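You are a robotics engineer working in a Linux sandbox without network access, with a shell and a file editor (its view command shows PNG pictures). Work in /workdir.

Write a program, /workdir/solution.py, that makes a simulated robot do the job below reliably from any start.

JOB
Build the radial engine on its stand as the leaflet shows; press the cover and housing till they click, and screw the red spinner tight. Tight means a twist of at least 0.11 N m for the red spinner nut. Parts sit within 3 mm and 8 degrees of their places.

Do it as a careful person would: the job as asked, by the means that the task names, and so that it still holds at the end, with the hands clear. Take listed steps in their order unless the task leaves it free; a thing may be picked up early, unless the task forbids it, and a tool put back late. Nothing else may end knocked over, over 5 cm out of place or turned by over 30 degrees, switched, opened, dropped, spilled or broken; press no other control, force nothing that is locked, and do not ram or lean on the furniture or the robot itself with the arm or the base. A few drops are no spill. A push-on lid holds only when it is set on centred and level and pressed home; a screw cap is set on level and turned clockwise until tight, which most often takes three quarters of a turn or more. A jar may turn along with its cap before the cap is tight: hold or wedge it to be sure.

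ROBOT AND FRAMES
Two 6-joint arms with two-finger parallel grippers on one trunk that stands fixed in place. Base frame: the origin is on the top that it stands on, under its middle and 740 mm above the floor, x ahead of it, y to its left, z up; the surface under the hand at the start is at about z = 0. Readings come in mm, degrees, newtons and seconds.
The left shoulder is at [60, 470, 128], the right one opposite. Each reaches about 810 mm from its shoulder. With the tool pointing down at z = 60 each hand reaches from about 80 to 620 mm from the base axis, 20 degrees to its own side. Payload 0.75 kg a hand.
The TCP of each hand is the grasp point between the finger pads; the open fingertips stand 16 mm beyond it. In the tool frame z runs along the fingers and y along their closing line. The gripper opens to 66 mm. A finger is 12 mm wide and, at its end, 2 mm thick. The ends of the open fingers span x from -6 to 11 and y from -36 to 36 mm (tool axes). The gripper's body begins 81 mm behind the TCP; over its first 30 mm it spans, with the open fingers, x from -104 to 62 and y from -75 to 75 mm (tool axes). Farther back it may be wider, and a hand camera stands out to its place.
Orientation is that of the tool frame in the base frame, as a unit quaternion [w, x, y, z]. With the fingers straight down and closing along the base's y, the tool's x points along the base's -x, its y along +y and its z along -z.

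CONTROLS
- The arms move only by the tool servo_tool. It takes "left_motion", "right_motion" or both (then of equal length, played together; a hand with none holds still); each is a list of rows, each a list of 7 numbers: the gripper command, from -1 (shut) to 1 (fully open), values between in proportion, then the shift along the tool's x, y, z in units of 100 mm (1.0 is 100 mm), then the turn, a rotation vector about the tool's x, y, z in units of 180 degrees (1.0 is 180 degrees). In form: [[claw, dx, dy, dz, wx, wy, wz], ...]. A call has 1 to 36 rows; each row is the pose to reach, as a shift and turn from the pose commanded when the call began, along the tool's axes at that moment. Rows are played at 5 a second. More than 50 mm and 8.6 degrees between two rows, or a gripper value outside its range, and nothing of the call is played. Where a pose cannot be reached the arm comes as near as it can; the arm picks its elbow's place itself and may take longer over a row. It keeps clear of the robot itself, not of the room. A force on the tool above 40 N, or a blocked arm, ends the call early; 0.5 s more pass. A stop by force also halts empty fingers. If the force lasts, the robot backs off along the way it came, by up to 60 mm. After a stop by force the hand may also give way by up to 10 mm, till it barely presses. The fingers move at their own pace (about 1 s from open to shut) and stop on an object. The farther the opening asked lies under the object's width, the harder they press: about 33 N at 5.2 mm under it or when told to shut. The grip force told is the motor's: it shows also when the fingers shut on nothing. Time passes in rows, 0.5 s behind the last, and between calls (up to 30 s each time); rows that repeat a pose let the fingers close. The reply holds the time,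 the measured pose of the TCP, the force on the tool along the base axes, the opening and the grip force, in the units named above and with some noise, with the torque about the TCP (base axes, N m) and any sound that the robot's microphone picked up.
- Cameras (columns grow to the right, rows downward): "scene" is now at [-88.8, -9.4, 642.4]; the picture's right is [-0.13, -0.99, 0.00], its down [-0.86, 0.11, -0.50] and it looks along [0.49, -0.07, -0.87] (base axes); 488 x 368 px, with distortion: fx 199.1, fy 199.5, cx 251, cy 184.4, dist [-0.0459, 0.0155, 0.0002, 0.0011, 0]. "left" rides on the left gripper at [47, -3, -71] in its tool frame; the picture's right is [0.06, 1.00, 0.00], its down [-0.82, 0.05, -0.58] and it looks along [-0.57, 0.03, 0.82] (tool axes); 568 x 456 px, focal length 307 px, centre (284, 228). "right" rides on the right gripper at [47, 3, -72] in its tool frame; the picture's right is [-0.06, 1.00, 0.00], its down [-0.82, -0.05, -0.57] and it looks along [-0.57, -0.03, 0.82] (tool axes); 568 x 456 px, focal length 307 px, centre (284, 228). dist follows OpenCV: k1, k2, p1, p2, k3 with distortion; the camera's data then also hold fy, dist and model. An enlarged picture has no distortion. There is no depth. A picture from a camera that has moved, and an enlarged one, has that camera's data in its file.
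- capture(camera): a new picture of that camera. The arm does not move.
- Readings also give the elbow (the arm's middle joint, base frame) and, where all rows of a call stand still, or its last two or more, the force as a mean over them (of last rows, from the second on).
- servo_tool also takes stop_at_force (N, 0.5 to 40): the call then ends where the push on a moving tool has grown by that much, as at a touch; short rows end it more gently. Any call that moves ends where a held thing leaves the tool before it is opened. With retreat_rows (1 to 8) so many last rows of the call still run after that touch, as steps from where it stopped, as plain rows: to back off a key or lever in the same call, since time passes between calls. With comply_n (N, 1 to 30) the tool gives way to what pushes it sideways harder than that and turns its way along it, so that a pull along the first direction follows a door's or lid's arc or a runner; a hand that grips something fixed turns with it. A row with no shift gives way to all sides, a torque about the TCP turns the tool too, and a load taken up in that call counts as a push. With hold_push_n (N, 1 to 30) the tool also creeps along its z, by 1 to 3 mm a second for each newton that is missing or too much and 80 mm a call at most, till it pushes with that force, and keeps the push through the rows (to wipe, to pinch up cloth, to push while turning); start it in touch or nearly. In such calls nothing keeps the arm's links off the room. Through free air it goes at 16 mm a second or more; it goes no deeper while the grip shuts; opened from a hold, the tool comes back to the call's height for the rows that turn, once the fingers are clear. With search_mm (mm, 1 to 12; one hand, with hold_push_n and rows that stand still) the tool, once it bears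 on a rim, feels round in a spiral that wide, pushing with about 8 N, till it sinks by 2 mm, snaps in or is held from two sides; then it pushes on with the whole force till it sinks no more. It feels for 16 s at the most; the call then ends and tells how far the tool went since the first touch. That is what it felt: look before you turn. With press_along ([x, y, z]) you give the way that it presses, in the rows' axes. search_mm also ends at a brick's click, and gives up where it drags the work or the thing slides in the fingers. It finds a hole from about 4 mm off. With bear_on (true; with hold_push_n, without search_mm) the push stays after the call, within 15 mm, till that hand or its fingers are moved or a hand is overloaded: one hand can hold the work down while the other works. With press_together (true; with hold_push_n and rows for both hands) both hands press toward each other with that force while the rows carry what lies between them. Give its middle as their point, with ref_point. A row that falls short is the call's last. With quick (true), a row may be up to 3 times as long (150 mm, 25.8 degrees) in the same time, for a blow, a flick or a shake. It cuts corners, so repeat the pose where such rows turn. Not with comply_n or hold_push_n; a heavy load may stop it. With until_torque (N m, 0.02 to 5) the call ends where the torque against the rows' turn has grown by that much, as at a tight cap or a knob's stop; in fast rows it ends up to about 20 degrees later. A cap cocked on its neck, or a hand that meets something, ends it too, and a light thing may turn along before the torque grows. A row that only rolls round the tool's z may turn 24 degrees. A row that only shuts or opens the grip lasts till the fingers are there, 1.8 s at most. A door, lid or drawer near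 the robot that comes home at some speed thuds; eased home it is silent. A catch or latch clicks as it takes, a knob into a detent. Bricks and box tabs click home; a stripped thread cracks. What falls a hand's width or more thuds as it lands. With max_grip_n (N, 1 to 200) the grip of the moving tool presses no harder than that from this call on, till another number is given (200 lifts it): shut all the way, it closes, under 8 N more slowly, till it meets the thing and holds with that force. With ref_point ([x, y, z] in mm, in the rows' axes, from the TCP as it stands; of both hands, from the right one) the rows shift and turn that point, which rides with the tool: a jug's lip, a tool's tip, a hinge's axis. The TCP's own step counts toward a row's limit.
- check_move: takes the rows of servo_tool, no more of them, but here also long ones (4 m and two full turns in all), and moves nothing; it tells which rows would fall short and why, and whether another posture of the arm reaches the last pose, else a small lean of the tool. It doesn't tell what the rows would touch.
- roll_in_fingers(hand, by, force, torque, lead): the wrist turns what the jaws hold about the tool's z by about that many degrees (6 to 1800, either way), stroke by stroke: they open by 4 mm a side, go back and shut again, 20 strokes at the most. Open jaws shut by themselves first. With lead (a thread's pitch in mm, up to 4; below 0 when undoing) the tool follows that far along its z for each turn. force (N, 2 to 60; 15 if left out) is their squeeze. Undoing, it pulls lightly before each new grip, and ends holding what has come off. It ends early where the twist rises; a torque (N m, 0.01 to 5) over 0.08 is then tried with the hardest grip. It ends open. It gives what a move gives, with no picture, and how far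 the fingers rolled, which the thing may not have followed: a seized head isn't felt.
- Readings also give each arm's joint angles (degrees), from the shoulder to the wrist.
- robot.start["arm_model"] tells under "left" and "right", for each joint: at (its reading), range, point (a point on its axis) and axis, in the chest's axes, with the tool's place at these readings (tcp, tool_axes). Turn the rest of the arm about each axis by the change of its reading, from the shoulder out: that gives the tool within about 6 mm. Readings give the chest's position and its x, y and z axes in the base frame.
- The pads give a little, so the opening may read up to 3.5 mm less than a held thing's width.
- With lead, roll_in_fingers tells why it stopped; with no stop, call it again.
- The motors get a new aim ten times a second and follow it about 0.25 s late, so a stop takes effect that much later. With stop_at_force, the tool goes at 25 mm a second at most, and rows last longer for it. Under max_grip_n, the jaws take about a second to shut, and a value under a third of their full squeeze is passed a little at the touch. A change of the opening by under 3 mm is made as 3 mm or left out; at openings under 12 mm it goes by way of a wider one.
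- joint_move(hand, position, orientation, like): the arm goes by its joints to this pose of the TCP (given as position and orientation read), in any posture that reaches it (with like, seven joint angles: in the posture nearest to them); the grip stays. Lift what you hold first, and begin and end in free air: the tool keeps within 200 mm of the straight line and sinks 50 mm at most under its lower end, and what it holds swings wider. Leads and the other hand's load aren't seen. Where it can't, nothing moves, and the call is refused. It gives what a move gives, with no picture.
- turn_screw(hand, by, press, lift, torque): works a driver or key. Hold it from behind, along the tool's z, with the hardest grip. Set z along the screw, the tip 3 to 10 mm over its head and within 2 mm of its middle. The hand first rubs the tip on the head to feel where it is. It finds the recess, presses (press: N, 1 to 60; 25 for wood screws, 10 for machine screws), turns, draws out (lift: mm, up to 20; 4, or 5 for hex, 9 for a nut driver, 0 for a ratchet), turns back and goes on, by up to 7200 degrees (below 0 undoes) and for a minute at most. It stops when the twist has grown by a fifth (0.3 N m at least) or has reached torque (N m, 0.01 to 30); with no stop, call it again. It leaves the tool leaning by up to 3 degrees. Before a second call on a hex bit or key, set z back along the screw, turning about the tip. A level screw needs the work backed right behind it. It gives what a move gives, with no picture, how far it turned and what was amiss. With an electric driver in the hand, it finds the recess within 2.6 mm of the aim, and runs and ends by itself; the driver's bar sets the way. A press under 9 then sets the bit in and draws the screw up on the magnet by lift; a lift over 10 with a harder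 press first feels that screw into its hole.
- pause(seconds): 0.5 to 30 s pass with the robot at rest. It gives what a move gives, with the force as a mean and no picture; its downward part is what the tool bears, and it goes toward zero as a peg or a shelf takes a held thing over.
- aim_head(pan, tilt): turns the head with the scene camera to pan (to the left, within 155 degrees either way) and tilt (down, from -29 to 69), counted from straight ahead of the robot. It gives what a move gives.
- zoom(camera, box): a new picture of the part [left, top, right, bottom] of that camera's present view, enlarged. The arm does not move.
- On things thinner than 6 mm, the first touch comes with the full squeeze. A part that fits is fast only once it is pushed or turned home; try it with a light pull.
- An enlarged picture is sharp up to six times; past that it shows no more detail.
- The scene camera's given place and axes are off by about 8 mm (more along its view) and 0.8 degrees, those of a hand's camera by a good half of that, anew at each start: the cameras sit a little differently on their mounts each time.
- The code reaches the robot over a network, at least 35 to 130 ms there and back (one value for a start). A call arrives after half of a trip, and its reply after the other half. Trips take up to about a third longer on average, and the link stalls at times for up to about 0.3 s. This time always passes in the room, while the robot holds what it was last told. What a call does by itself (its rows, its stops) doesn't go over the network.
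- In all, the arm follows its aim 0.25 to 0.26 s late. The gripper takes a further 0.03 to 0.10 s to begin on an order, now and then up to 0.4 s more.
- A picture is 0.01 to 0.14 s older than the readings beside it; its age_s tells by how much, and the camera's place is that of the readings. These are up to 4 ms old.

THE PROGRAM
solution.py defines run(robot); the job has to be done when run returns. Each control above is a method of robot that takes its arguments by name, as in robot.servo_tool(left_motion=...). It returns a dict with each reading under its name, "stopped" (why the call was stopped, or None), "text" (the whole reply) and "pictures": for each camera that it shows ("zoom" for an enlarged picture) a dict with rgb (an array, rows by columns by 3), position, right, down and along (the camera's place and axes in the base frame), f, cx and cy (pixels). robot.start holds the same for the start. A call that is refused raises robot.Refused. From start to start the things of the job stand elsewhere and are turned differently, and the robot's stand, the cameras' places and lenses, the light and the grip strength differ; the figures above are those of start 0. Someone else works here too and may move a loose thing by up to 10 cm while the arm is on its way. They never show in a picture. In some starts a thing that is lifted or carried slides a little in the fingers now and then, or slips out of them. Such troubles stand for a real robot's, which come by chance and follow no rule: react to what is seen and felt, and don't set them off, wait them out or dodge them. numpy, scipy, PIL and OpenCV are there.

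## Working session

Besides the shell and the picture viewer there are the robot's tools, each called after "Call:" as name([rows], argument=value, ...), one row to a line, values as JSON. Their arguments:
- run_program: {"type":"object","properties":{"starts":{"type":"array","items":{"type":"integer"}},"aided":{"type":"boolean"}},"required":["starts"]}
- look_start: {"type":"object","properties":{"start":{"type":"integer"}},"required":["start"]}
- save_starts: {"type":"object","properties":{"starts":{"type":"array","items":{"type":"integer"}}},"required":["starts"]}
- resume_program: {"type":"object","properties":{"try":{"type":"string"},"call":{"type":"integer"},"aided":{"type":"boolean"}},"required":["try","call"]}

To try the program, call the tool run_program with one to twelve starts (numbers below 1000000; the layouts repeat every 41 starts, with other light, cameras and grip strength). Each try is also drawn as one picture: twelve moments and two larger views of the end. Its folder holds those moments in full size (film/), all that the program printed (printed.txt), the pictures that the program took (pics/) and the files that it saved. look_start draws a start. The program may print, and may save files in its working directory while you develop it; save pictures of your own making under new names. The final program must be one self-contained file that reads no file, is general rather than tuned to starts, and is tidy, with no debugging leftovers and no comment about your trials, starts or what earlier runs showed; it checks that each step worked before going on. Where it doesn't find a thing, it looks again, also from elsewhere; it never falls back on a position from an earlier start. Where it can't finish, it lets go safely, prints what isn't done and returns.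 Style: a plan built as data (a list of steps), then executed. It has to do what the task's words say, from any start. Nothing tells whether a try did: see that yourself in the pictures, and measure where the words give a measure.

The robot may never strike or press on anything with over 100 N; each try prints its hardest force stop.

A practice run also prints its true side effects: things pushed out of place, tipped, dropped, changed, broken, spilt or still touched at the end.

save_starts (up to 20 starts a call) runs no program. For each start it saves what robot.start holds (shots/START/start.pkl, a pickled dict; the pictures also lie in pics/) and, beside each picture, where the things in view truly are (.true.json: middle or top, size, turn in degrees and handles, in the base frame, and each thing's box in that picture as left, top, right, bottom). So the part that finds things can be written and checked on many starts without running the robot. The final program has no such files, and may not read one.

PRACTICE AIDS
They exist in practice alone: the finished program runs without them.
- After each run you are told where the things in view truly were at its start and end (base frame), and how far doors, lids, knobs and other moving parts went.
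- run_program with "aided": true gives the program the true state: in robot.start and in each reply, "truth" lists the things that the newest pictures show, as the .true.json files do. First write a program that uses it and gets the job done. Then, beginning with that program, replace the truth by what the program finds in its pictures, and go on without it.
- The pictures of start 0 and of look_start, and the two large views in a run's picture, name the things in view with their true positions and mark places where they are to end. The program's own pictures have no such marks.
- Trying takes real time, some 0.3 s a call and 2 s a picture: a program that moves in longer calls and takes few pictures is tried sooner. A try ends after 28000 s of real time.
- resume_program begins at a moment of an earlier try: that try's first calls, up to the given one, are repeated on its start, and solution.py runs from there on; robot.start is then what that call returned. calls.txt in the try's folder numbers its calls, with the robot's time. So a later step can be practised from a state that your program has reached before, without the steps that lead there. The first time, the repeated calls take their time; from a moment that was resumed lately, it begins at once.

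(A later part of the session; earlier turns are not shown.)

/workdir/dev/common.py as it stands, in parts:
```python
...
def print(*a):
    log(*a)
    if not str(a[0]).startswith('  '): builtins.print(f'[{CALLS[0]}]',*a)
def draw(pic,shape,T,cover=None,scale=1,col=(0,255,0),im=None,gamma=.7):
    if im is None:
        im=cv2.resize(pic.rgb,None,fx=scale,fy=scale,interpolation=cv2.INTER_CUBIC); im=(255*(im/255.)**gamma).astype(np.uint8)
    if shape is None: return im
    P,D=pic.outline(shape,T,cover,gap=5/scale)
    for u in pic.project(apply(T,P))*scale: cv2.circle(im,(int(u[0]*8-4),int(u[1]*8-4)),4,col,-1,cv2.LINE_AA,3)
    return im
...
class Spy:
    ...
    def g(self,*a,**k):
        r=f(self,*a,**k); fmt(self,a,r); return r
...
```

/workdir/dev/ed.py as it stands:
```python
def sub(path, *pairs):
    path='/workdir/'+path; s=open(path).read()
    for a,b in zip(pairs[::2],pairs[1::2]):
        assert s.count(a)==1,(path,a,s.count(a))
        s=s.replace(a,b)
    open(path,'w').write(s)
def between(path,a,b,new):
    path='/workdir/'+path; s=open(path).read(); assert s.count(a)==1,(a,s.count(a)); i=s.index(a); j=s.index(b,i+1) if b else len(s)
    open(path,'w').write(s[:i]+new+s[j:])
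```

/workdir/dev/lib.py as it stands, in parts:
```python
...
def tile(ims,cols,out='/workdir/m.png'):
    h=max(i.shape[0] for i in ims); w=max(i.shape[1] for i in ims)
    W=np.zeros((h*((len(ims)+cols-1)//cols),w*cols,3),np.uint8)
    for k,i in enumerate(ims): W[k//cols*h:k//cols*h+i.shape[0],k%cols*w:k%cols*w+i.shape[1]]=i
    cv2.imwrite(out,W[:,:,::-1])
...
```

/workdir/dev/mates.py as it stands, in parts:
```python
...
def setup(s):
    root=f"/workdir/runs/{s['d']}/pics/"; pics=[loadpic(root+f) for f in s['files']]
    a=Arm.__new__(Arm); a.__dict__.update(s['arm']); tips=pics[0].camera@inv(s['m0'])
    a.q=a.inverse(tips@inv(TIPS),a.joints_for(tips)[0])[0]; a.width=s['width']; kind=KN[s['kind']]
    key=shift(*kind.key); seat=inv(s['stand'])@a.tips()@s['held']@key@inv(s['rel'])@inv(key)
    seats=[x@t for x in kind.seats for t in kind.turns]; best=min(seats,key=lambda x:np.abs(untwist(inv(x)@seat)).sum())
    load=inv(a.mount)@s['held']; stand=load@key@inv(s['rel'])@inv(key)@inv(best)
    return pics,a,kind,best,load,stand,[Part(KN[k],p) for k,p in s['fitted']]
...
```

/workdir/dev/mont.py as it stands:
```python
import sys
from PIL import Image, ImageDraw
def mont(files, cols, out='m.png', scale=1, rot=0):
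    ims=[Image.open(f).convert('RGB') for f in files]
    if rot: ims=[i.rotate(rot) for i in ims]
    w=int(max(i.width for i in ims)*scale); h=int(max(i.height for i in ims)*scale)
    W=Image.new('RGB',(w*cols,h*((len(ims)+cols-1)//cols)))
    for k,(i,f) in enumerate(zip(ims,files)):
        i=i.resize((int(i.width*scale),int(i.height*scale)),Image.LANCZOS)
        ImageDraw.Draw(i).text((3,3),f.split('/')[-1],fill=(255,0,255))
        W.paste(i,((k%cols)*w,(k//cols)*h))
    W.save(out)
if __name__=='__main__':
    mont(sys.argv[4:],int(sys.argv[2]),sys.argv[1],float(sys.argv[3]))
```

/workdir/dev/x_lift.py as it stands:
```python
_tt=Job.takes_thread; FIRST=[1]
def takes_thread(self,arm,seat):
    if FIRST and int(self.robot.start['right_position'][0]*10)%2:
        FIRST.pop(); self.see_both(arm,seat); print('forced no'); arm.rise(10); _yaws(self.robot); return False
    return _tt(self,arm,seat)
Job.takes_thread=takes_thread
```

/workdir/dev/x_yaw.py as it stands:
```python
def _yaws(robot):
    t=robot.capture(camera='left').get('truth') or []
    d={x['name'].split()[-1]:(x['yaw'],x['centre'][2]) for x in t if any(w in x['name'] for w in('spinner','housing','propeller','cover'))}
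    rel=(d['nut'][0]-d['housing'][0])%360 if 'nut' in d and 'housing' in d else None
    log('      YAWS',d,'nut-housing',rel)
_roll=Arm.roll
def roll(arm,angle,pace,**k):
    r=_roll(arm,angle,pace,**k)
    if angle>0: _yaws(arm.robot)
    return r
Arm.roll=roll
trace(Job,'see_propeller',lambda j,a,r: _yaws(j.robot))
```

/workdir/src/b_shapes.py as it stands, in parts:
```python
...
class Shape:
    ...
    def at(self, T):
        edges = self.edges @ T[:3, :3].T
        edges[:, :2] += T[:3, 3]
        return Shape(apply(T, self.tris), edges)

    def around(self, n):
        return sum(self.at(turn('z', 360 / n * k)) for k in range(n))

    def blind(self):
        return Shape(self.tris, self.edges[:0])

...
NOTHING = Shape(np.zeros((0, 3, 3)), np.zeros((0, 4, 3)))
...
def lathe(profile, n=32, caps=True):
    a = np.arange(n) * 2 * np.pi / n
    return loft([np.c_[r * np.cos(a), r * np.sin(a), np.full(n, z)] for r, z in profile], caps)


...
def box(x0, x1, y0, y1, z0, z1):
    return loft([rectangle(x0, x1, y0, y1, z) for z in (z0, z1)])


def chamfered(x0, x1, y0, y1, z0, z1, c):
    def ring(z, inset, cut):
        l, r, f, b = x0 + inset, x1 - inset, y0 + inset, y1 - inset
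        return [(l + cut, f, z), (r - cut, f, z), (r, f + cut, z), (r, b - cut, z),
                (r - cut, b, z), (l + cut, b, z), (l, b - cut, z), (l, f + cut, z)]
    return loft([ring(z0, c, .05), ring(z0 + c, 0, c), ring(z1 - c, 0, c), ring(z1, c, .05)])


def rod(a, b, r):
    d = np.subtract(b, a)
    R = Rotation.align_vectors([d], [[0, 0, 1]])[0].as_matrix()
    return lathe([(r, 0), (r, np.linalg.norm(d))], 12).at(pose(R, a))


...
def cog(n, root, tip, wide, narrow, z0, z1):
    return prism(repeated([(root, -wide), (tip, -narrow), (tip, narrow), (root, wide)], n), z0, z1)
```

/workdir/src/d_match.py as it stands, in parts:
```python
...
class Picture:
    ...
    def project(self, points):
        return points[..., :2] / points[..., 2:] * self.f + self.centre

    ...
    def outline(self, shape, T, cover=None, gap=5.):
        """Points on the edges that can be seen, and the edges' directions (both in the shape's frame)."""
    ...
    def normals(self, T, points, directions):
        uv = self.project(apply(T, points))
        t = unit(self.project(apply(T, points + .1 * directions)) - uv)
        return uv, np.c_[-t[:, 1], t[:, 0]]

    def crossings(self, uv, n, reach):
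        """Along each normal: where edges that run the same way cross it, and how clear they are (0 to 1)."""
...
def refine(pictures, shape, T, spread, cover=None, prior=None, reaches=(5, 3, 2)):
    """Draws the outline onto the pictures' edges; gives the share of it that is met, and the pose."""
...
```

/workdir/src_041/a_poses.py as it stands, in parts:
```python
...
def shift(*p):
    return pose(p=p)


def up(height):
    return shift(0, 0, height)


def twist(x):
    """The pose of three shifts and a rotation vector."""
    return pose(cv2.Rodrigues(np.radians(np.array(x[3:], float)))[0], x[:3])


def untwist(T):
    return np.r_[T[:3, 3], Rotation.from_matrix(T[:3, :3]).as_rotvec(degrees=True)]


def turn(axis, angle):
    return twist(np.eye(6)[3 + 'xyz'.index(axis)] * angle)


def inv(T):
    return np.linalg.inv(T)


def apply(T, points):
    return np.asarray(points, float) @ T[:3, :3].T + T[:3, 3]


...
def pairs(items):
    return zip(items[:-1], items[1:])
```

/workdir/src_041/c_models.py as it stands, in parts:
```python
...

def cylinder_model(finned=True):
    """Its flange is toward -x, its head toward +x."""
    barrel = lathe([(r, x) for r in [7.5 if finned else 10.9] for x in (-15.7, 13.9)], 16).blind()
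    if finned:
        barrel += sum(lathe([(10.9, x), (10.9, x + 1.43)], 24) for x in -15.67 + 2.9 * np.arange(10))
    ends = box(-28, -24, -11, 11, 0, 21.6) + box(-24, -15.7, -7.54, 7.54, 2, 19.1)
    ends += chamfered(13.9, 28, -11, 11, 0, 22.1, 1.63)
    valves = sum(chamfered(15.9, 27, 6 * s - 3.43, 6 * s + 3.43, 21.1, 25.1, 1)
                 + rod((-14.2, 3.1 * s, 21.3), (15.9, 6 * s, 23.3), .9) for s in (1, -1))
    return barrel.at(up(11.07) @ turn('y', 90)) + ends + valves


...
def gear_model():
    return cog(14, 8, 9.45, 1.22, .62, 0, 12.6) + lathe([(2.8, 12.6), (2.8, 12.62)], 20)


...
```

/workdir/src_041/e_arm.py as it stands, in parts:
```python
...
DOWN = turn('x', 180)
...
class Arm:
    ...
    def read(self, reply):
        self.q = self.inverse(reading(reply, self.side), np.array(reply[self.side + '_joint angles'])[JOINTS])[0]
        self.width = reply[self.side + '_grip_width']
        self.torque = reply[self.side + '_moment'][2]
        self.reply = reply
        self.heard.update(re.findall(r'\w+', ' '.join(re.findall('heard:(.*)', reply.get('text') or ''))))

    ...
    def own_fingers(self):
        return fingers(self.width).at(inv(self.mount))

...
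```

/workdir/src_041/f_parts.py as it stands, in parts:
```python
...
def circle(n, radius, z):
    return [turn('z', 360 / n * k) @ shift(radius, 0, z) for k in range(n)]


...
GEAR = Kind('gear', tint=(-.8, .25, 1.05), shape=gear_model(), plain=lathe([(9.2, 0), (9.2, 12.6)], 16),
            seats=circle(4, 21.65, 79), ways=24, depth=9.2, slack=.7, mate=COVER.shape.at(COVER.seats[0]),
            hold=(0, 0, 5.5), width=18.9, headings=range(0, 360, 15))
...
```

View /workdir/m.png

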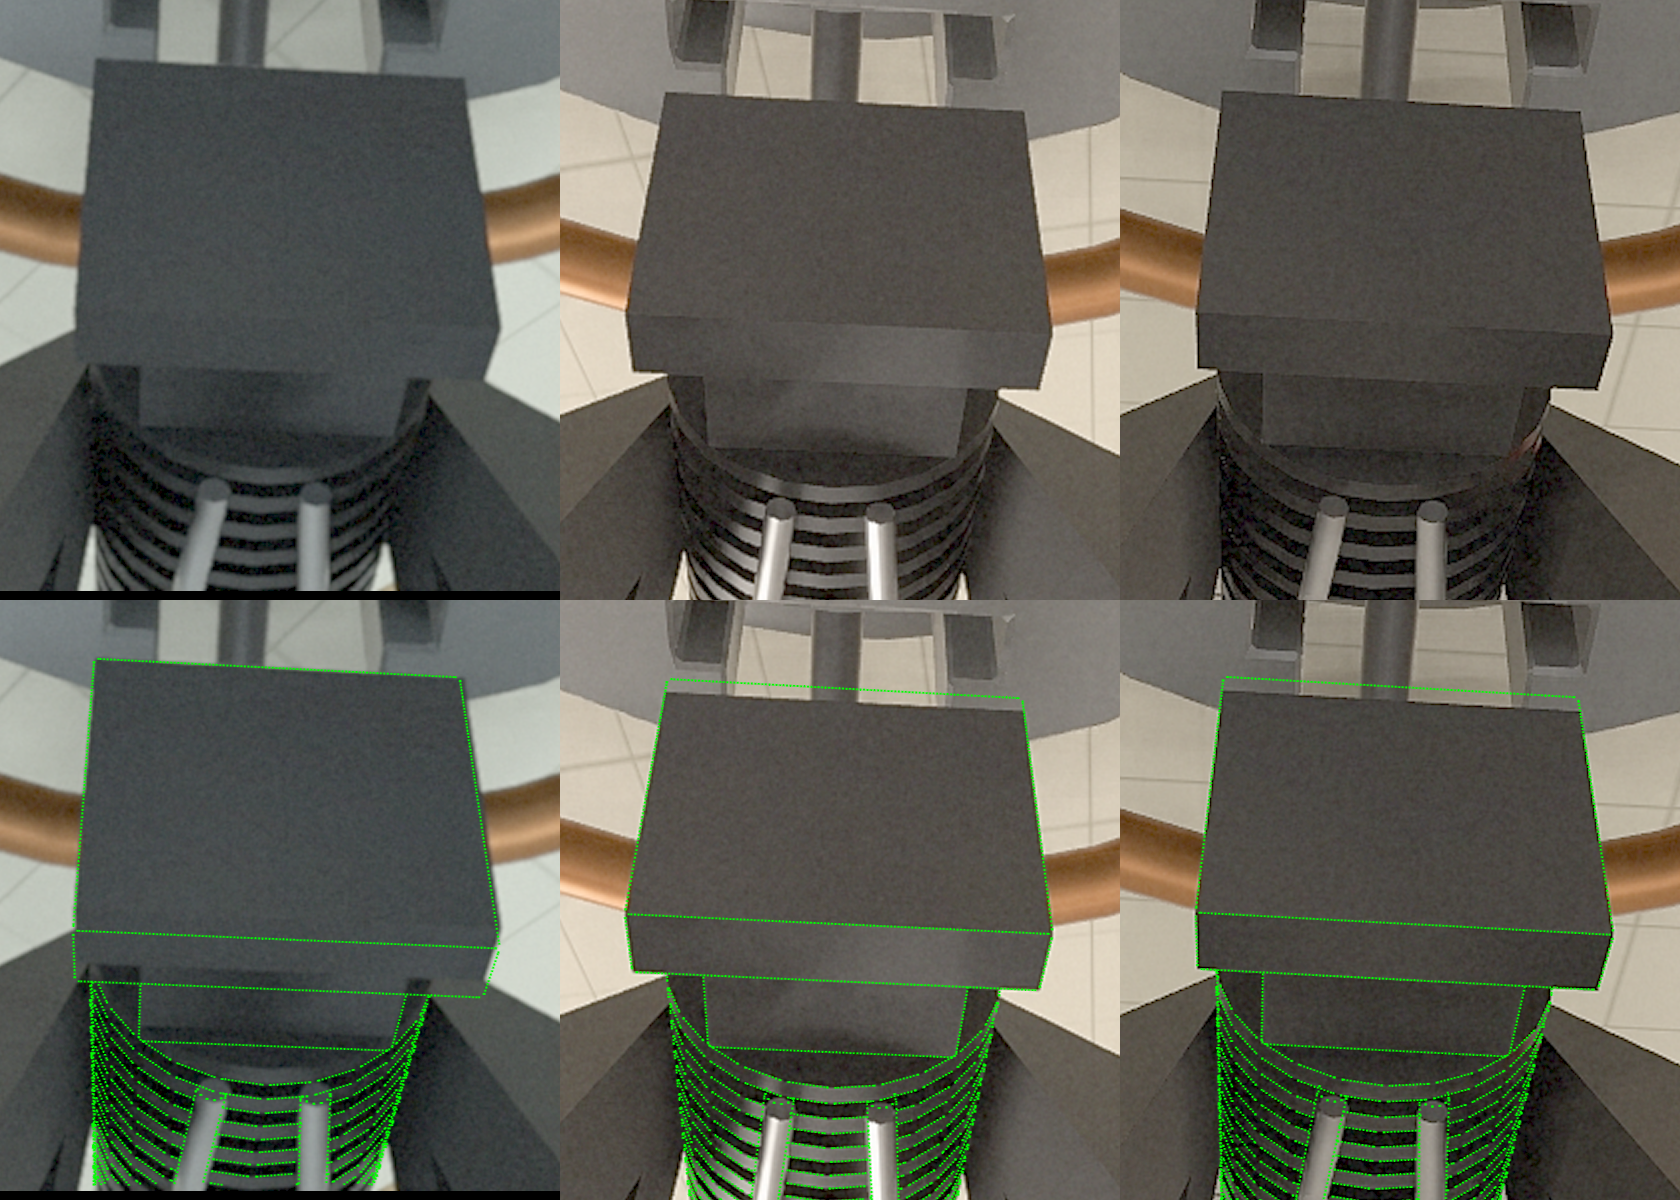

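```bash
cd /workdir && cat > dev/fit_cyl2.py <<'EOF'
src=open('/workdir/dev/mates.py').read().split("if __name__")[0]; exec(src)
S=pickle.load(open('/workdir/dev/mates.pkl','rb')); rng=np.random.default_rng(0)
def bundle2(fn,par,free,views,reaches,camw=(.1,.1)):
    par=dict(par); Ts=[v[1] for v in views]; T0=list(Ts)
    for R in reaches:
        sh=fn(**par); obs=[]; a,b=sh.edges[:,0],sh.edges[:,1]; L=np.linalg.norm(b-a,axis=1)+1e-9; U=(b-a)/L[:,None]
        for i,((pics,_,cover),T) in enumerate(zip(views,Ts)):
          for pic in pics:
            P,D=pic.outline(sh,T,cover,5)
            if len(P)<5: continue
            k=np.array([np.argmin(np.linalg.norm(p-a,axis=1)+np.linalg.norm(p-b,axis=1)-L+(1-U@d)) for p,d in zip(P,D)])
            t=np.linalg.norm(P-a[k],axis=1)/L[k]
            uv,n=pic.normals(T,P,D); wh,sc=pic.crossings(uv,n,int(R+.99)); j=(sc*np.exp(-.5*(wh/R*1.3)**2)).argmax(1); ar=np.arange(len(j)); ok=sc[ar,j]>.4
            obs.append((i,pic,k[ok],t[ok],(uv+n*wh[ar,j][:,None])[ok],n[ok],np.sqrt(sc[ar,j][ok])))
        for it in range(3):
            e0=fn(**par).edges; des=[(fn(**{**par,k:par[k]+.01}).edges-e0)/.01 for k in free]; nf=len(free); N=nf+6*len(views)
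            H=np.zeros((N,N)); g=np.zeros(N); rs=[]
            for i,pic,k,t,tg,n,w in obs:
                T=Ts[i]; P=e0[k,0]+(e0[k,1]-e0[k,0])*t[:,None]; at=apply(T,P); r=((tg-pic.project(at))*n).sum(1)
                d=np.c_[n,-(n*at[:,:2]).sum(1)/at[:,2]]*pic.f/at[:,2:]@T[:3,:3]
                J=np.c_[np.transpose([((de[k,0]+(de[k,1]-de[k,0])*t[:,None])*d).sum(1) for de in des]),d,np.radians(np.cross(P,d))]
                ww=w**2/(1+(r/max(.5,R/4))**2); idx=np.r_[np.arange(nf),nf+6*i+np.arange(6)]
                H[np.ix_(idx,idx)]+=J.T@(J*ww[:,None]); g[idx]+=J.T@(ww*r); rs.append(r)
            H+=np.diag(np.r_[np.full(nf,1.),np.full(N-nf,.05)]); x=np.linalg.solve(H,g)
            for k,dx in zip(free,x): par[k]+=dx
            Ts=[T@twist(c) for T,c in zip(Ts,x[nf:].reshape(-1,6))]
    sd=np.sqrt(np.diag(np.linalg.inv(H))); rs=np.concatenate(rs)
    print('median',np.median(np.abs(rs)).round(3),len(rs)); print(', '.join(f'{k}={par[k]:.2f}({s:.2f})' for k,s in zip(free,sd)))
    return par,Ts
def model(fx0=-28,fx1=-24,fy=11,fz0=1.2,fz1=21.6,ny=7.54,nz1=19.1,R=10.9,f0=-15.67,fp=2.9,ft=1.43,az=11.07,hx0=13.9,hx1=28,hy=11,hz1=22.1,hc=1.63,
          vx0=15.9,vx1=27,vy=6,vw=3.43,vz=25.1,rx=-14.2,ry=3.1,rz=21.3,ry1=6,rz1=23.3,rr=.9):
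    barrel = lathe([(7.5, x) for x in (-15.7, 13.9)], 16).blind()
    barrel += sum(lathe([(R, x), (R, x + ft)], 24) for x in f0 + fp * np.arange(10))
    ends = box(fx0,fx1,-fy,fy,fz0,fz1) + box(fx1, f0, -ny, ny, 2*az-nz1, nz1)
    ends += chamfered(hx0,hx1,-hy,hy, 0, hz1, hc)
    valves = sum(chamfered(vx0,vx1, vy * s - vw, vy * s + vw, 21.1, vz, 1) + rod((rx, ry * s, rz), (15.9, ry1 * s, rz1), rr) for s in (1, -1))
    return barrel.at(up(az) @ turn('y', 90)) + ends + valves
if __name__=='__main__':
    import inspect
    par={k:float(p.default) for k,p in inspect.signature(model).parameters.items()}; sh=model(); views=[]
    C=[s for s in S if s['kind']=='cylinder' and s['attempt']==0 and s['d'][:3] in('040','041')]
    for s in C[::3]:
        pics,a,kind,seat,load,stand,fitted=setup(s); cover=a.own_fingers()
        share,T=max((refine(pics,sh,load@twist(rng.normal(size=6)*[.8,.1,.8,.3,.8,.3]*(k>0)),(9,9,9,5,5,9),cover) for k in range(6)),key=first)
        old=refine(pics,kind.shape,load,(9,9,9,5,5,9),cover)[0]; k0=shift(*kind.key)
        print(s['d'][-3:],s['n'],s['ok'],untwist(inv(s['held'])@DOWN)[3:].round(),round(old,2),round(share,2),untwist(inv(load@k0)@T@k0))
        for p in pics: p.maps={}
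        if share>.55: views.append((pics,T,cover))
        if len(views)>44: break
    free=[k for k in par if k not in('fy','az','fx0')]
    par,Ts=bundle2(model,par,free,views,(3,2,2,1.5))
    pickle.dump(par,open('/workdir/dev/cyl2.pkl','wb'))
EOF
OMP_NUM_THREADS=1 python3 dev/fit_cyl2.py
```

```text
123 66 True [ -0.  10. 180.] 0.62 0.61 [-0.22 -0.    0.27 -0.11  0.37 -0.03]
123 219 True [ -0.   1. 180.] 0.63 0.64 [-0.15 -0.01  0.2  -0.01  0.27 -0.  ]
123 335 True [  29.   -0. -178.] 0.59 0.63 [ 0.13  0.01 -0.1   0.04 -0.11 -0.  ]
124 161 False [-27.   1. 178.] 0.52 0.58 [-1.55 -0.03  1.32 -0.18  1.1  -0.12]
124 304 False [-28.   0. 178.] 0.49 0.55 [-1.49  0.07  1.29 -0.21  1.05 -0.28]
125 64 True [  -0.   -0. -180.] 0.75 0.74 [-0.26 -0.03  0.31 -0.01  0.41  0.02]
125 163 True [  0.  -0. 180.] 0.74 0.74 [-0.25  0.01  0.31  0.05  0.41  0.01]
125 393 False [  28.   -9. -177.] 0.67 0.72 [-1.39  0.04  1.22  0.47  1.04  0.27]
126 98 True [  1.   0. 180.] 0.76 0.73 [-0.31 -0.02  0.4  -0.03  0.48  0.  ]
126 205 True [-30.   1. 177.] 0.65 0.71 [ 0.2   0.01 -0.14  0.05 -0.13  0.01]
127 66 True [  0.   0. 180.] 0.69 0.69 [-0.19 -0.01  0.23 -0.01  0.31 -0.01]
127 166 True [-17.  -0. 179.] 0.65 0.67 [ 0.08 -0.   -0.07 -0.02 -0.09 -0.01]
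127 270 True [-0.  9. -0.] 0.79 0.79 [ 0.    0.01  0.    0.    0.01 -0.01]
131 130 True [  0.   0. 180.] 0.67 0.67 [-0.18  0.    0.22 -0.    0.32 -0.01]
131 234 False [-29.  -1. 178.] 0.62 0.65 [ 0.13 -0.01 -0.11  0.01 -0.1   0.02]
132 109 False [   1.    2. -180.] 0.75 0.75 [-0.2  -0.    0.25  0.08  0.33  0.03]
132 225 True [  29.    0. -178.] 0.68 0.71 [ 0.14  0.01 -0.11  0.03 -0.11 -0.01]
137 66 True [  0.  23. 178.] 0.62 0.62 [-0.21  0.07  0.26  0.08  0.35 -0.04]
137 165 True [-30.  -1. 177.] 0.63 0.67 [ 0.14  0.01 -0.12 -0.02 -0.12 -0.01]
137 281 True [ 40.   0. 175.] 0.7 0.7 [-0.01 -0.    0.01 -0.    0.02 -0.  ]
138 133 True [-16.   0. 179.] 0.64 0.66 [ 0.23 -0.02 -0.22 -0.03 -0.23 -0.  ]
138 262 True [-30.  -0. 177.] 0.66 0.69 [ 0.16  0.   -0.12  0.03 -0.13  0.01]
139 102 True [  0.  -0. 180.] 0.63 0.64 [-0.28  0.02  0.33  0.13  0.41  0.04]
139 218 False [-27.  -2. 178.] 0.52 0.59 [-1.69 -0.12  1.36  0.71  1.1   0.5 ]
140 66 True [  0.  -0. 180.] 0.74 0.74 [-0.21 -0.01  0.25  0.04  0.36  0.03]
140 179 True [ -28.    0. -178.] 0.78 0.78 [ 0.01  0.   -0.02  0.01 -0.05  0.  ]
140 290 False [-30.  -2. 177.] 0.69 0.72 [ 0.17  0.02 -0.12  0.01 -0.12 -0.03]
140 744 False [-29.  -0. 177.] 0.69 0.72 [ 0.13  0.02 -0.1   0.01 -0.12 -0.02]
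142 131 True [  0.   1. 180.] 0.66 0.67 [-0.25 -0.02  0.28 -0.05  0.4  -0.01]
142 228 True [ -0. -18.  -0.] 0.72 0.72 [-0.   -0.01 -0.   -0.01  0.    0.  ]
139 98 True [  0.   0. 180.] 0.62 0.63 [-0.2  -0.01  0.24 -0.01  0.29 -0.01]
139 204 True [-30.   1. 177.] 0.55 0.58 [ 0.19  0.01 -0.13  0.03 -0.12  0.01]
140 66 True [ -0.   2. 179.] 0.73 0.72 [-0.23 -0.02  0.27  0.01  0.39  0.02]
140 205 True [ -28.   -0. -178.] 0.76 0.76 [ 0.01 -0.01 -0.01 -0.02 -0.02  0.  ]
140 320 False [  27.    1. -178.] 0.65 0.73 [-1.38 -0.08  1.13  0.52  1.05  0.3 ]
166 136 True [ -1.  -0. 180.] 0.65 0.66 [-0.11 -0.    0.12  0.03  0.16  0.02]
166 250 False [  28.    2. -178.] 0.55 0.59 [-1.81 -0.14  1.4   0.88  1.12  0.55]
167 95 True [   0.    1. -179.] 0.72 0.72 [-0.23  0.    0.27  0.04  0.38  0.01]
167 216 True [-30.   2. 177.] 0.62 0.66 [ 0.19 -0.   -0.14  0.02 -0.14  0.01]
169 92 True [  1.   0. 180.] 0.71 0.71 [-0.18  0.    0.22 -0.01  0.32 -0.02]
169 196 True [-29.  -0. 177.] 0.68 0.72 [ 0.13  0.01 -0.11 -0.01 -0.12 -0.02]
169 373 True [ -0.   1. 180.] 0.73 0.74 [-0.15  0.01  0.2   0.04  0.27  0.02]
170 128 True [  1.   1. 180.] 0.59 0.59 [-0.26  0.01  0.31  0.04  0.42  0.02]
170 292 False [-27.  -0. 178.] 0.6 0.65 [-1.56  0.01  1.34  0.2   1.1   0.07]
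171 96 False [  0.   2. 179.] 0.65 0.64 [-0.2  -0.    0.26  0.    0.35  0.  ]
171 207 False [-28.   0. 178.] 0.56 0.62 [-1.36 -0.02  1.23 -0.06  1.04  0.04]
median 0.163 48649
fx1=-23.94(0.00), fz0=1.41(0.02), fz1=21.65(0.01), ny=7.54(0.00), nz1=19.02(0.01), R=10.89(0.00), f0=-15.62(0.01), fp=2.89(0.00), ft=1.39(0.00), hx0=13.87(0.03), hx1=27.99(0.04), hy=10.97(0.01), hz1=22.09(0.02), hc=1.66(0.02), vx0=15.92(0.03), vx1=26.92(0.04), vy=5.99(0.01), vw=3.42(0.01), vz=25.06(0.02), rx=-14.92(0.03), ry=2.93(0.01), rz=22.83(0.04), ry1=5.92(0.01), rz1=22.78(0.06), rr=0.87(0.00)
```

```bash
cd /workdir && cat > /tmp/e.py <<'EOF'
exec(open('/workdir/dev/ed.py').read())
sub('src/c_models.py' if 'def cylinder_model' in open('/workdir/src/c_models.py').read() else 'src/b_shapes.py',
"lathe([(10.9, x), (10.9, x + 1.43)], 24) for x in -15.67 + 2.9 * np.arange(10)", "lathe([(10.9, x), (10.9, x + 1.39)], 24) for x in -15.62 + 2.89 * np.arange(10)",
"box(-28, -24, -11, 11, 0, 21.6) + box(-24, -15.7, -7.54, 7.54, 2, 19.1)", "box(-28, -23.95, -11, 11, 1.4, 21.65) + box(-23.95, -15.6, -7.54, 7.54, 3.1, 19)",
"rod((-14.2, 3.1 * s, 21.3), (15.9, 6 * s, 23.3), .9)", "rod((-14.9, 2.93 * s, 22.8), (15.9, 5.92 * s, 22.8), .87)")
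EOF
python3 /tmp/e.py; cat > /tmp/t.py <<'EOF'
src=open('/workdir/dev/mates.py').read().split("if __name__")[0]; exec(src)
S=pickle.load(open('/workdir/dev/mates.pkl','rb')); rng=np.random.default_rng(0); R=[]
for s in S:
    if s['kind']!='cylinder' or s['d'][:3] not in('040','041'): continue
    pics,a,kind,seat,load,stand,fitted=setup(s); cover=a.own_fingers(); k0=shift(*kind.key)
    share,T=max((refine(pics,kind.shape,load@k0@twist(x)@inv(k0),(9,9,9,5,5,9),cover) for x in ([0]*6,[-1.5,0,1.3,0,1.1,0],[1.5,0,-1.3,0,-1.1,0])),key=first)
    d=untwist(inv(load@k0)@T@k0); asd=turn('z',137*s['attempt'])[:2,0]*.9*kind.slack*np.sqrt(max(s['attempt']-1,0))
    R.append((s['d'],s['n'],s['ok'],share,d,asd))
pickle.dump(R,open('/tmp/R.pkl','wb'))
EOF
OMP_NUM_THREADS=1 python3 /tmp/t.py; cat > /tmp/t2.py <<'EOF'
exec(open('/workdir/dev/lib.py').read())
R=pickle.load(open('/tmp/R.pkl','rb'))
for run,r0 in (('040',None),('041',62.3)):
    x=np.array([r[4][0]+r[5][0] for r in R if r[0][:3]==run]); ok=np.array([r[2] for r in R if r[0][:3]==run]); b=[-9,-1.2,-.8,-.5,-.3,-.1,.1,.3,.5,.8,1.2,9]
    print(run,' '.join(f'{a}:{ok[(x>=a)&(x<c)].sum()}/{((x>=a)&(x<c)).sum()}' for a,c in pairs(b)))
print(np.percentile([r[3] for r in R],[0,5,50]))
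print([(r[0][-3:],r[1],(r[4][:2]+r[5]).round(1).tolist()) for r in R if not r[2] and abs(r[4][0])<.7])
EOF
python3 /tmp/t2.py; grep -h -A1 "see_seat cylinder" runs/041*/log.txt | grep " seat \[" | sed 's/.*seat \[//; s/\]//' | awk '{for(i=1;i<=6;i++){s[i]+=$i;q[i]+=$i*$i};n++} END{for(i=1;i<=6;i++) printf "%.2f(%.2f) ",s[i]/n,sqrt(q[i]/n-(s[i]/n)^2); print n}'; grep -n "circle(7" src_041/f_parts.py runs/040_start123/*.py 2>/dev/null | head
```

```text
040 -9:0/17 -1.2:1/2 -0.8:0/5 -0.5:6/12 -0.3:31/37 -0.1:42/67 0.1:3/4 0.3:0/3 0.5:1/5 0.8:0/3 1.2:0/0
041 -9:6/33 -1.2:1/1 -0.8:1/1 -0.5:9/9 -0.3:34/41 -0.1:33/43 0.1:1/1 0.3:0/1 0.5:0/0 0.8:0/0 1.2:0/0
[0.43 0.58 0.69]
[('123', 134, [-0.3, -0.0]), ('123', 146, [-0.3, -0.0]), ('123', 154, [-0.2, -0.3]), ('123', 164, [0.0, 0.3]), ('123', 174, [-0.8, -0.1]), ('125', 237, [0.1, 0.0]), ('125', 415, [0.0, 0.0]), ('126', 126, [-0.3, 0.0]), ('126', 278, [0.0, -0.0]), ('131', 234, [-0.0, -0.0]), ('131', 242, [0.0, -0.0]), ('131', 250, [0.0, -0.3]), ('132', 109, [-0.2, 0.0]), ('137', 234, [0.0, -0.0]), ('138', 212, [-0.0, -0.0]), ('138', 292, [0.0, -0.0]), ('138', 306, [0.0, -0.0]), ('139', 170, [-0.0, 0.0]), ('139', 320, [0.0, 0.0]), ('139', 328, [-0.0, 0.0]), ('140', 138, [-0.3, 0.0]), ('140', 290, [0.0, 0.0]), ('140', 304, [0.0, 0.0]), ('140', 312, [0.1, -0.3]), ('140', 324, [0.3, 0.4]), ('140', 334, [-0.5, -0.0]), ('140', 350, [0.6, -0.3]), ('140', 364, [-0.0, 0.7]), ('140', 374, [-0.4, -0.6]), ('140', 384, [0.9, 0.3]), ('140', 400, [-0.7, 0.4]), ('140', 446, [0.1, 0.0]), ('140', 458, [0.0, 0.0]), ('140', 466, [0.0, -0.3]), ('140', 476, [0.3, 0.4]), ('140', 488, [-0.5, -0.1]), ('140', 500, [0.5, -0.3]), ('140', 508, [-0.1, 0.7]), ('140', 520, [-0.4, -0.6]), ('140', 532, [0.9, 0.3]), ('140', 548, [-0.7, 0.4]), ('140', 596, [0.0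, 0.0]), ('140', 608, [0.0, 0.0]), ('140', 616, [0.2, -0.3]), ('140', 630, [0.3, 0.4]), ('140', 640, [-0.5, -0.1]), ('140', 656, [0.6, -0.3]), ('140', 666, [-0.1, 0.7]), ('140', 674, [-0.3, -0.6]), ('140', 684, [0.8, 0.2]), ('140', 696, [-0.7, 0.4]), ('140', 744, [-0.0, 0.0]), ('139', 159, [-0.1, 0.0]), ('139', 286, [0.0, -0.0]), ('140', 158, [0.0, 0.0]), ('140', 278, [0.0, 0.0]), ('167', 133, [-0.2, -0.0]), ('169', 156, [-0.3, -0.0]), ('169', 230, [0.0, 0.0]), ('169', 240, [0.1, 0.0]), ('170', 407, [-0.1, -0.0]), ('171', 96, [-0.3, 0.0]), ('171', 169, [-0.2, -0.0]), ('174', 154, [-0.3, 0.0]), ('176', 281, [-0.1, 0.0]), ('176', 291, [0.0, -0.0]), ('176', 301, [0.0, -0.3]), ('176', 311, [0.3, 0.3]), ('177', 127, [-0.3, 0.0]), ('177', 307, [0.0, 0.0])]
0.02(0.25) -0.04(0.33) 0.17(1.55) -0.09(0.20) -0.19(0.64) -0.10(0.28) 87
src_041/f_parts.py:43:                seats=circle(7, 62.3, 45), ways=1, depth=21.6, slack=.35, key=(-26, 0, 0), mate=STAND,
runs/040_start123/solution.py:704:CYLINDER = Kind('cylinder', (-1.4, -.02, -.09), cylinder_model(), cylinder_model(False), circle(7, 62, 45), 1, 21.6, .35,
runs/040_start123/solution.py:827:            return max(seen @ circle(7, 0, 0), key=lambda T: picture.slide(boss_model(), T, 1, blur=1, gap=1)[0])
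```

```bash
cd /workdir && cat > /tmp/e.py <<'EOF'
exec(open('/workdir/dev/ed.py').read())
sub('src/f_parts.py', "seats=circle(7, 62.3, 45), ways=1, depth=21.6, slack=.35, key=(-26, 0, 0)", "seats=circle(7, 62.1, 45), ways=1, depth=20.2, slack=.35, key=(-26, 0, 1.4)")
EOF
python3 /tmp/e.py; cat > dev/fit_more.py <<'EOF'
exec(open('/workdir/dev/fit_cyl2.py').read().split("def model(")[0])
import inspect
def gear(root=8,tip=9.45,wide=1.22,narrow=.62,z0=0,h=12.6,bore=2.8): return cog(14,root,tip,wide,narrow,z0,h)+lathe([(bore,h),(bore,h+.02)],20)
def housing(R=39.3,R1=39.3,z0=0,z1=15.4,r2=32,r3=25,r4=19,z2=22.5,z3=26.4,z4=28.6,rn=12.94,z5=29.65,z6=41.5,rs=3.94,z7=60.85,rt=2.95,z8=62.4):
    return lathe([(R,z0),(R1,z1),(r2,z2),(r3,z3),(r4,z4),(rn,z5),(rn,z6),(rs,z6),(rs,z7),(rt,z8)],48)
def cover(R=45,z0=0,z1=7.2,r2=40.96,z2=10.8,r3=35.45,z3=15.56,r4=32.93,root=9.62,tip=11.17,wide=1.28,narrow=.55,zs=24.65,ph=7.3,pr=2.53,pz=18.7,pt=1.43,pz2=20.8,px=21.5):
    dish = lathe([(R,z0),(R,z1),(r2,z2),(r3,z2),(r3,z3),(r4,z3),(r4,z2)], 48)
    return dish+cog(16,root,tip,wide,narrow,z2,zs).at(turn('z',ph))+lathe([(pr,z2),(pr,pz),(pt,pz2)],14).at(shift(px,0,0)).around(4)
def spinner(R=14,z0=0,z1=11.74,r2=13.06,r3=11,r4=8.34,r5=3.02,z5=30.94): return lathe([(R,z0),(R,z1)])+lathe([(R,z1),(r2,16.54),(r3,21.34),(r4,26.14),(r5,z5)])
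what=sys.argv[1]; fn=globals()[what]; fixed=sys.argv[2].split(','); mate=len(sys.argv)>3
par={k:float(p.default) for k,p in inspect.signature(fn).parameters.items()}; sh=fn(); views=[]
C=[s for s in S if s['kind'] in(sys.argv[3].split(',') if mate else [what]) and s['attempt']==0]
for s in C[::max(len(C)//32,1)]:
    pics,a,kind,seat,load,stand,fitted=setup(s); cov=a.own_fingers()
    if mate:
        cov=cov+kind.shape.at(load)+sum((p.kind.plain.at(stand@p.pose) for p in fitted if p.kind is GEAR),NOTHING); load=stand@[p for p in fitted if p.kind.name==what][0].pose
    share,T=max((refine(pics,sh,load@twist(rng.normal(size=6)*[.8,.1,.8,.3,.8,.3]*(k>0)),(9,9,9,5,5,9),cov) for k in range(4)),key=first)
    if share>.5: views.append((pics,T,cov))
    print(round(share,2),end=' ')
print()
par,Ts=bundle2(fn,par,[k for k in par if k not in fixed],views,(4,3,2,1.5))
k=np.linspace(0,len(views)-1,6).astype(int); tile([draw(views[i][0][1],fn(**par),Ts[i],views[i][2]) for i in k],3,f'/workdir/m_{what}.png')
EOF
(OMP_NUM_THREADS=1 python3 dev/fit_more.py gear tip,z0; OMP_NUM_THREADS=1 python3 dev/fit_more.py housing R,z0,z2,z3,z4) > /tmp/a.txt 2>&1 &
OMP_NUM_THREADS=1 python3 dev/fit_more.py cover R,z0; OMP_NUM_THREADS=1 python3 dev/fit_more.py spinner R,z0;  wait; cat /tmp/a.txt
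```

```text
0.69 0.73 0.71 0.8 0.75 0.71 0.69 0.64 0.61 0.72 0.79 0.7 0.72 0.65 0.73 0.66 0.72 0.76 0.69 0.75 0.67 0.74 0.72 0.73 0.74 0.72 0.72 0.79 0.76 0.7 0.81 0.71 0.73 0.61 0.77 0.65 
median 0.318 54567
z1=7.05(0.04), r2=40.94(0.00), z2=10.66(0.04), r3=35.52(0.00), z3=15.31(0.04), r4=33.00(0.00), root=9.64(0.01), tip=11.18(0.01), wide=1.30(0.01), narrow=0.51(0.01), zs=24.50(0.04), ph=7.33(0.03), pr=2.52(0.01), pz=18.26(0.07), pt=1.41(0.01), pz2=20.57(0.05), px=21.51(0.01)
0.69 0.56 0.56 0.73 0.72 0.54 0.66 0.74 0.7 0.74 0.7 0.74 0.55 0.63 0.73 0.69 0.71 0.63 0.69 0.63 0.74 0.54 0.71 0.66 0.58 0.7 0.63 0.64 0.68 0.6 0.62 0.58 0.67 0.7 0.68 0.75 
median 0.216 12951
z1=11.77(0.04), r2=13.05(0.01), r3=11.00(0.02), r4=8.33(0.02), r5=2.99(0.00), z5=30.91(0.05)
0.69 0.76 0.68 0.73 0.78 0.76 0.74 0.78 0.91 0.7 0.74 0.8 0.74 0.73 0.89 0.83 0.81 0.67 0.72 0.74 0.77 0.68 0.67 0.72 0.71 0.72 0.77 0.68 0.71 0.75 0.71 0.75 0.73 0.77 0.61 0.75 0.74 
median 0.405 16195
root=7.93(0.00), wide=1.16(0.00), narrow=0.51(0.00), h=12.70(0.02), bore=2.85(0.00)
0.85 0.89 0.87 0.87 0.87 0.87 0.82 0.83 0.82 0.87 0.9 0.84 0.9 0.88 0.89 0.84 0.83 0.87 0.84 0.87 0.86 0.84 0.85 0.9 0.84 0.85 0.89 0.85 0.89 0.88 0.87 0.86 0.86 0.82 0.81 0.89 
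median 0.206 18703
R1=39.34(0.33), z1=15.14(0.57), r2=32.00(1.00), r3=25.00(1.00), r4=19.00(1.00), rn=12.92(0.11), z5=29.77(0.48), z6=41.47(0.43), rs=3.92(0.03), z7=61.09(0.39), rt=2.94(0.03), z8=62.51(0.39)
```

```bash
cd /workdir && rm -f m.png && python3 dev/mont.py m.png 1 .9 m_gear.png m_housing.png
```

```text
(no output)
```

View /workdir/m.png

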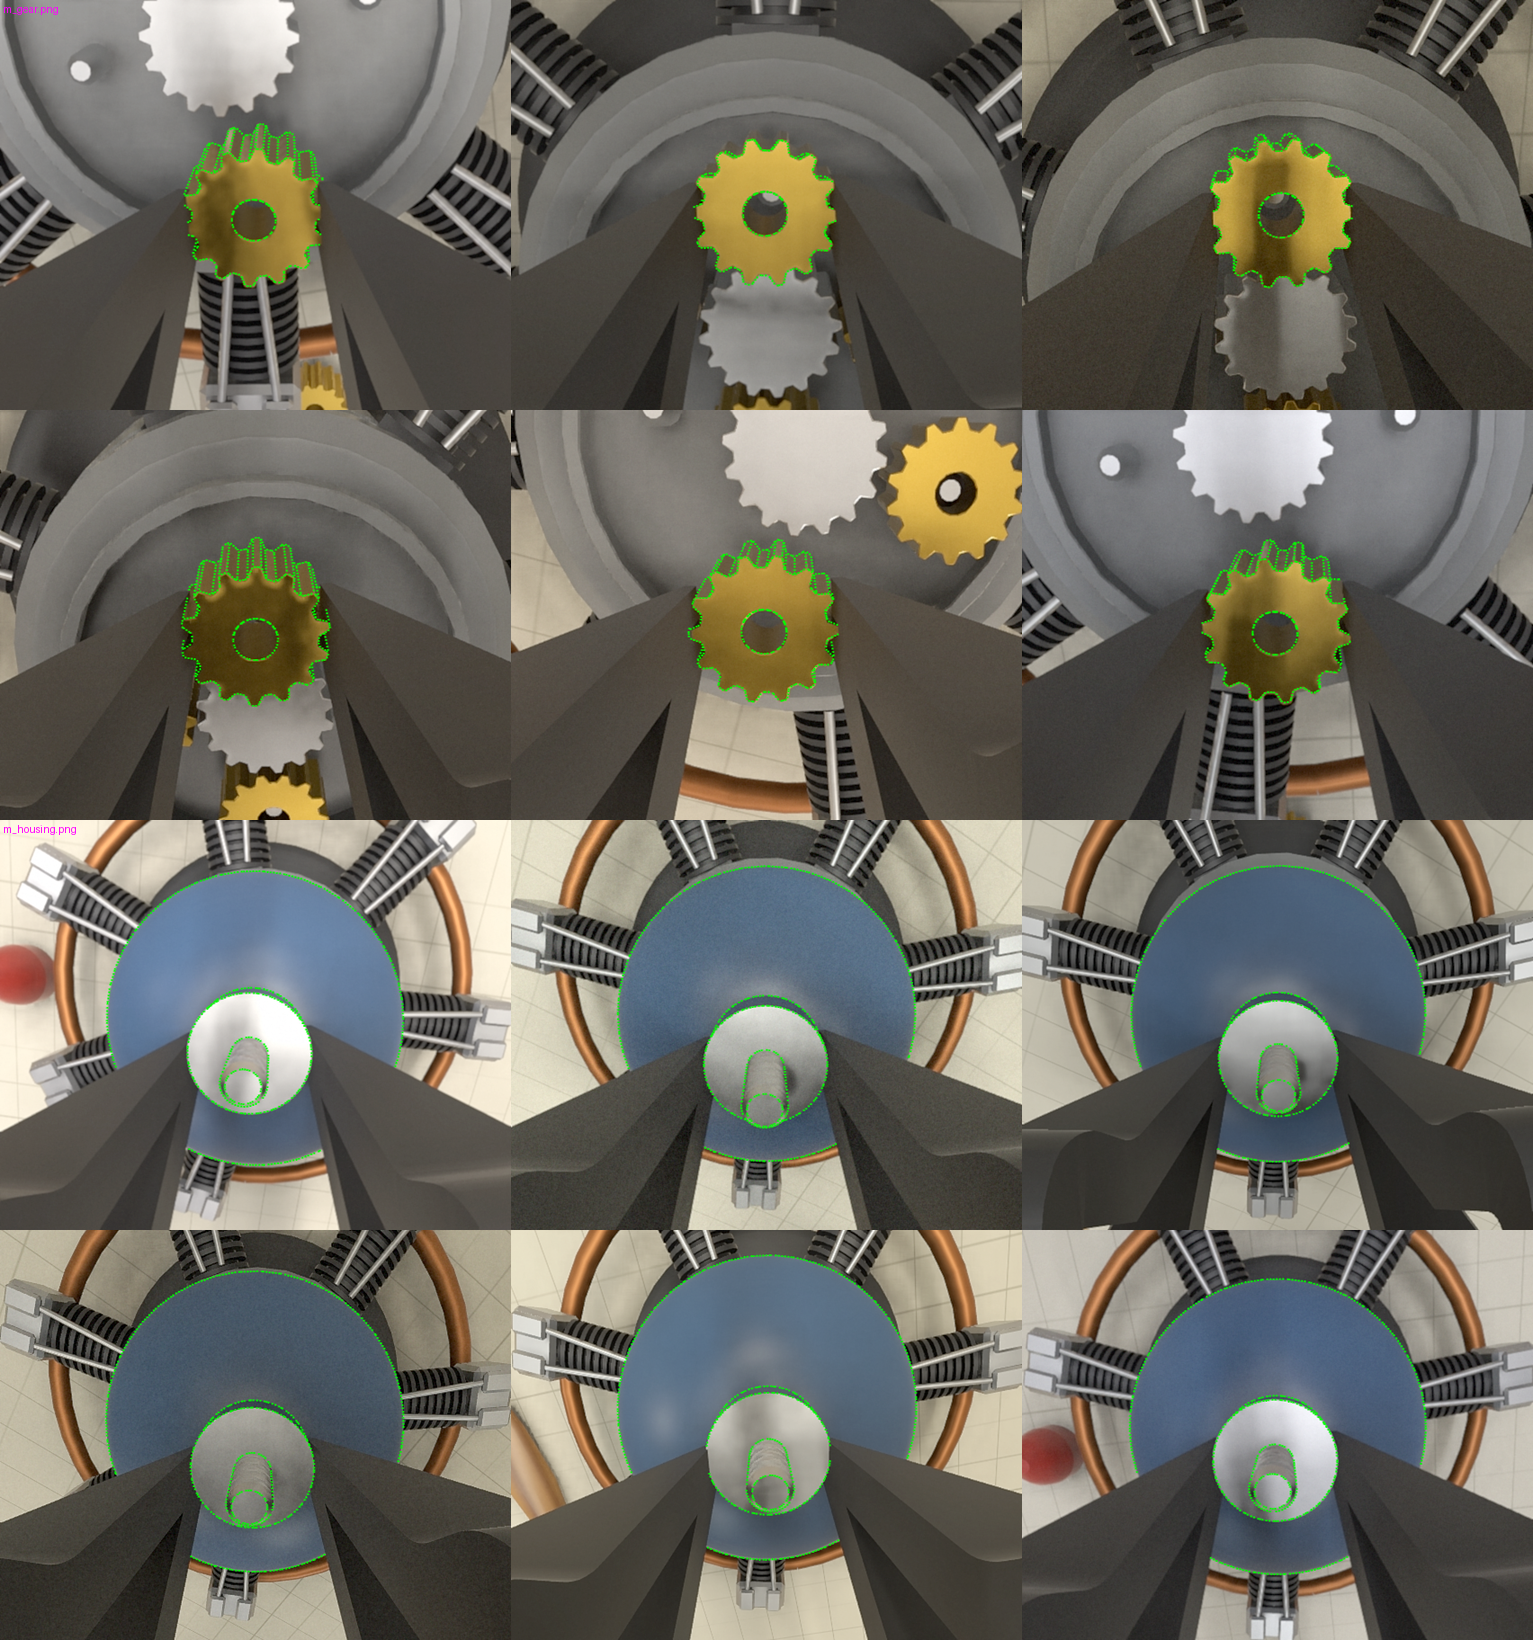

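```bash
cd /workdir && rm -f m_*.png && cat > /tmp/e.py <<'EOF'
exec(open('/workdir/dev/ed.py').read())
sub('src/c_models.py' if 'def cylinder_model' in open('/workdir/src/c_models.py').read() else 'src/b_shapes.py',
"cog(14, 8, 9.45, 1.22, .62, 0, 12.6) + lathe([(2.8, 12.6), (2.8, 12.62)], 20)", "cog(14, 7.93, 9.45, 1.16, .51, 0, 12.7) + lathe([(2.85, 12.7), (2.85, 12.72)], 20)")
EOF
python3 /tmp/e.py; ./mk.sh dev/x_yaw.py dev/x_lift.py && python3 -c "exec(open('solution.py').read())"
```

```text
(no output)
```

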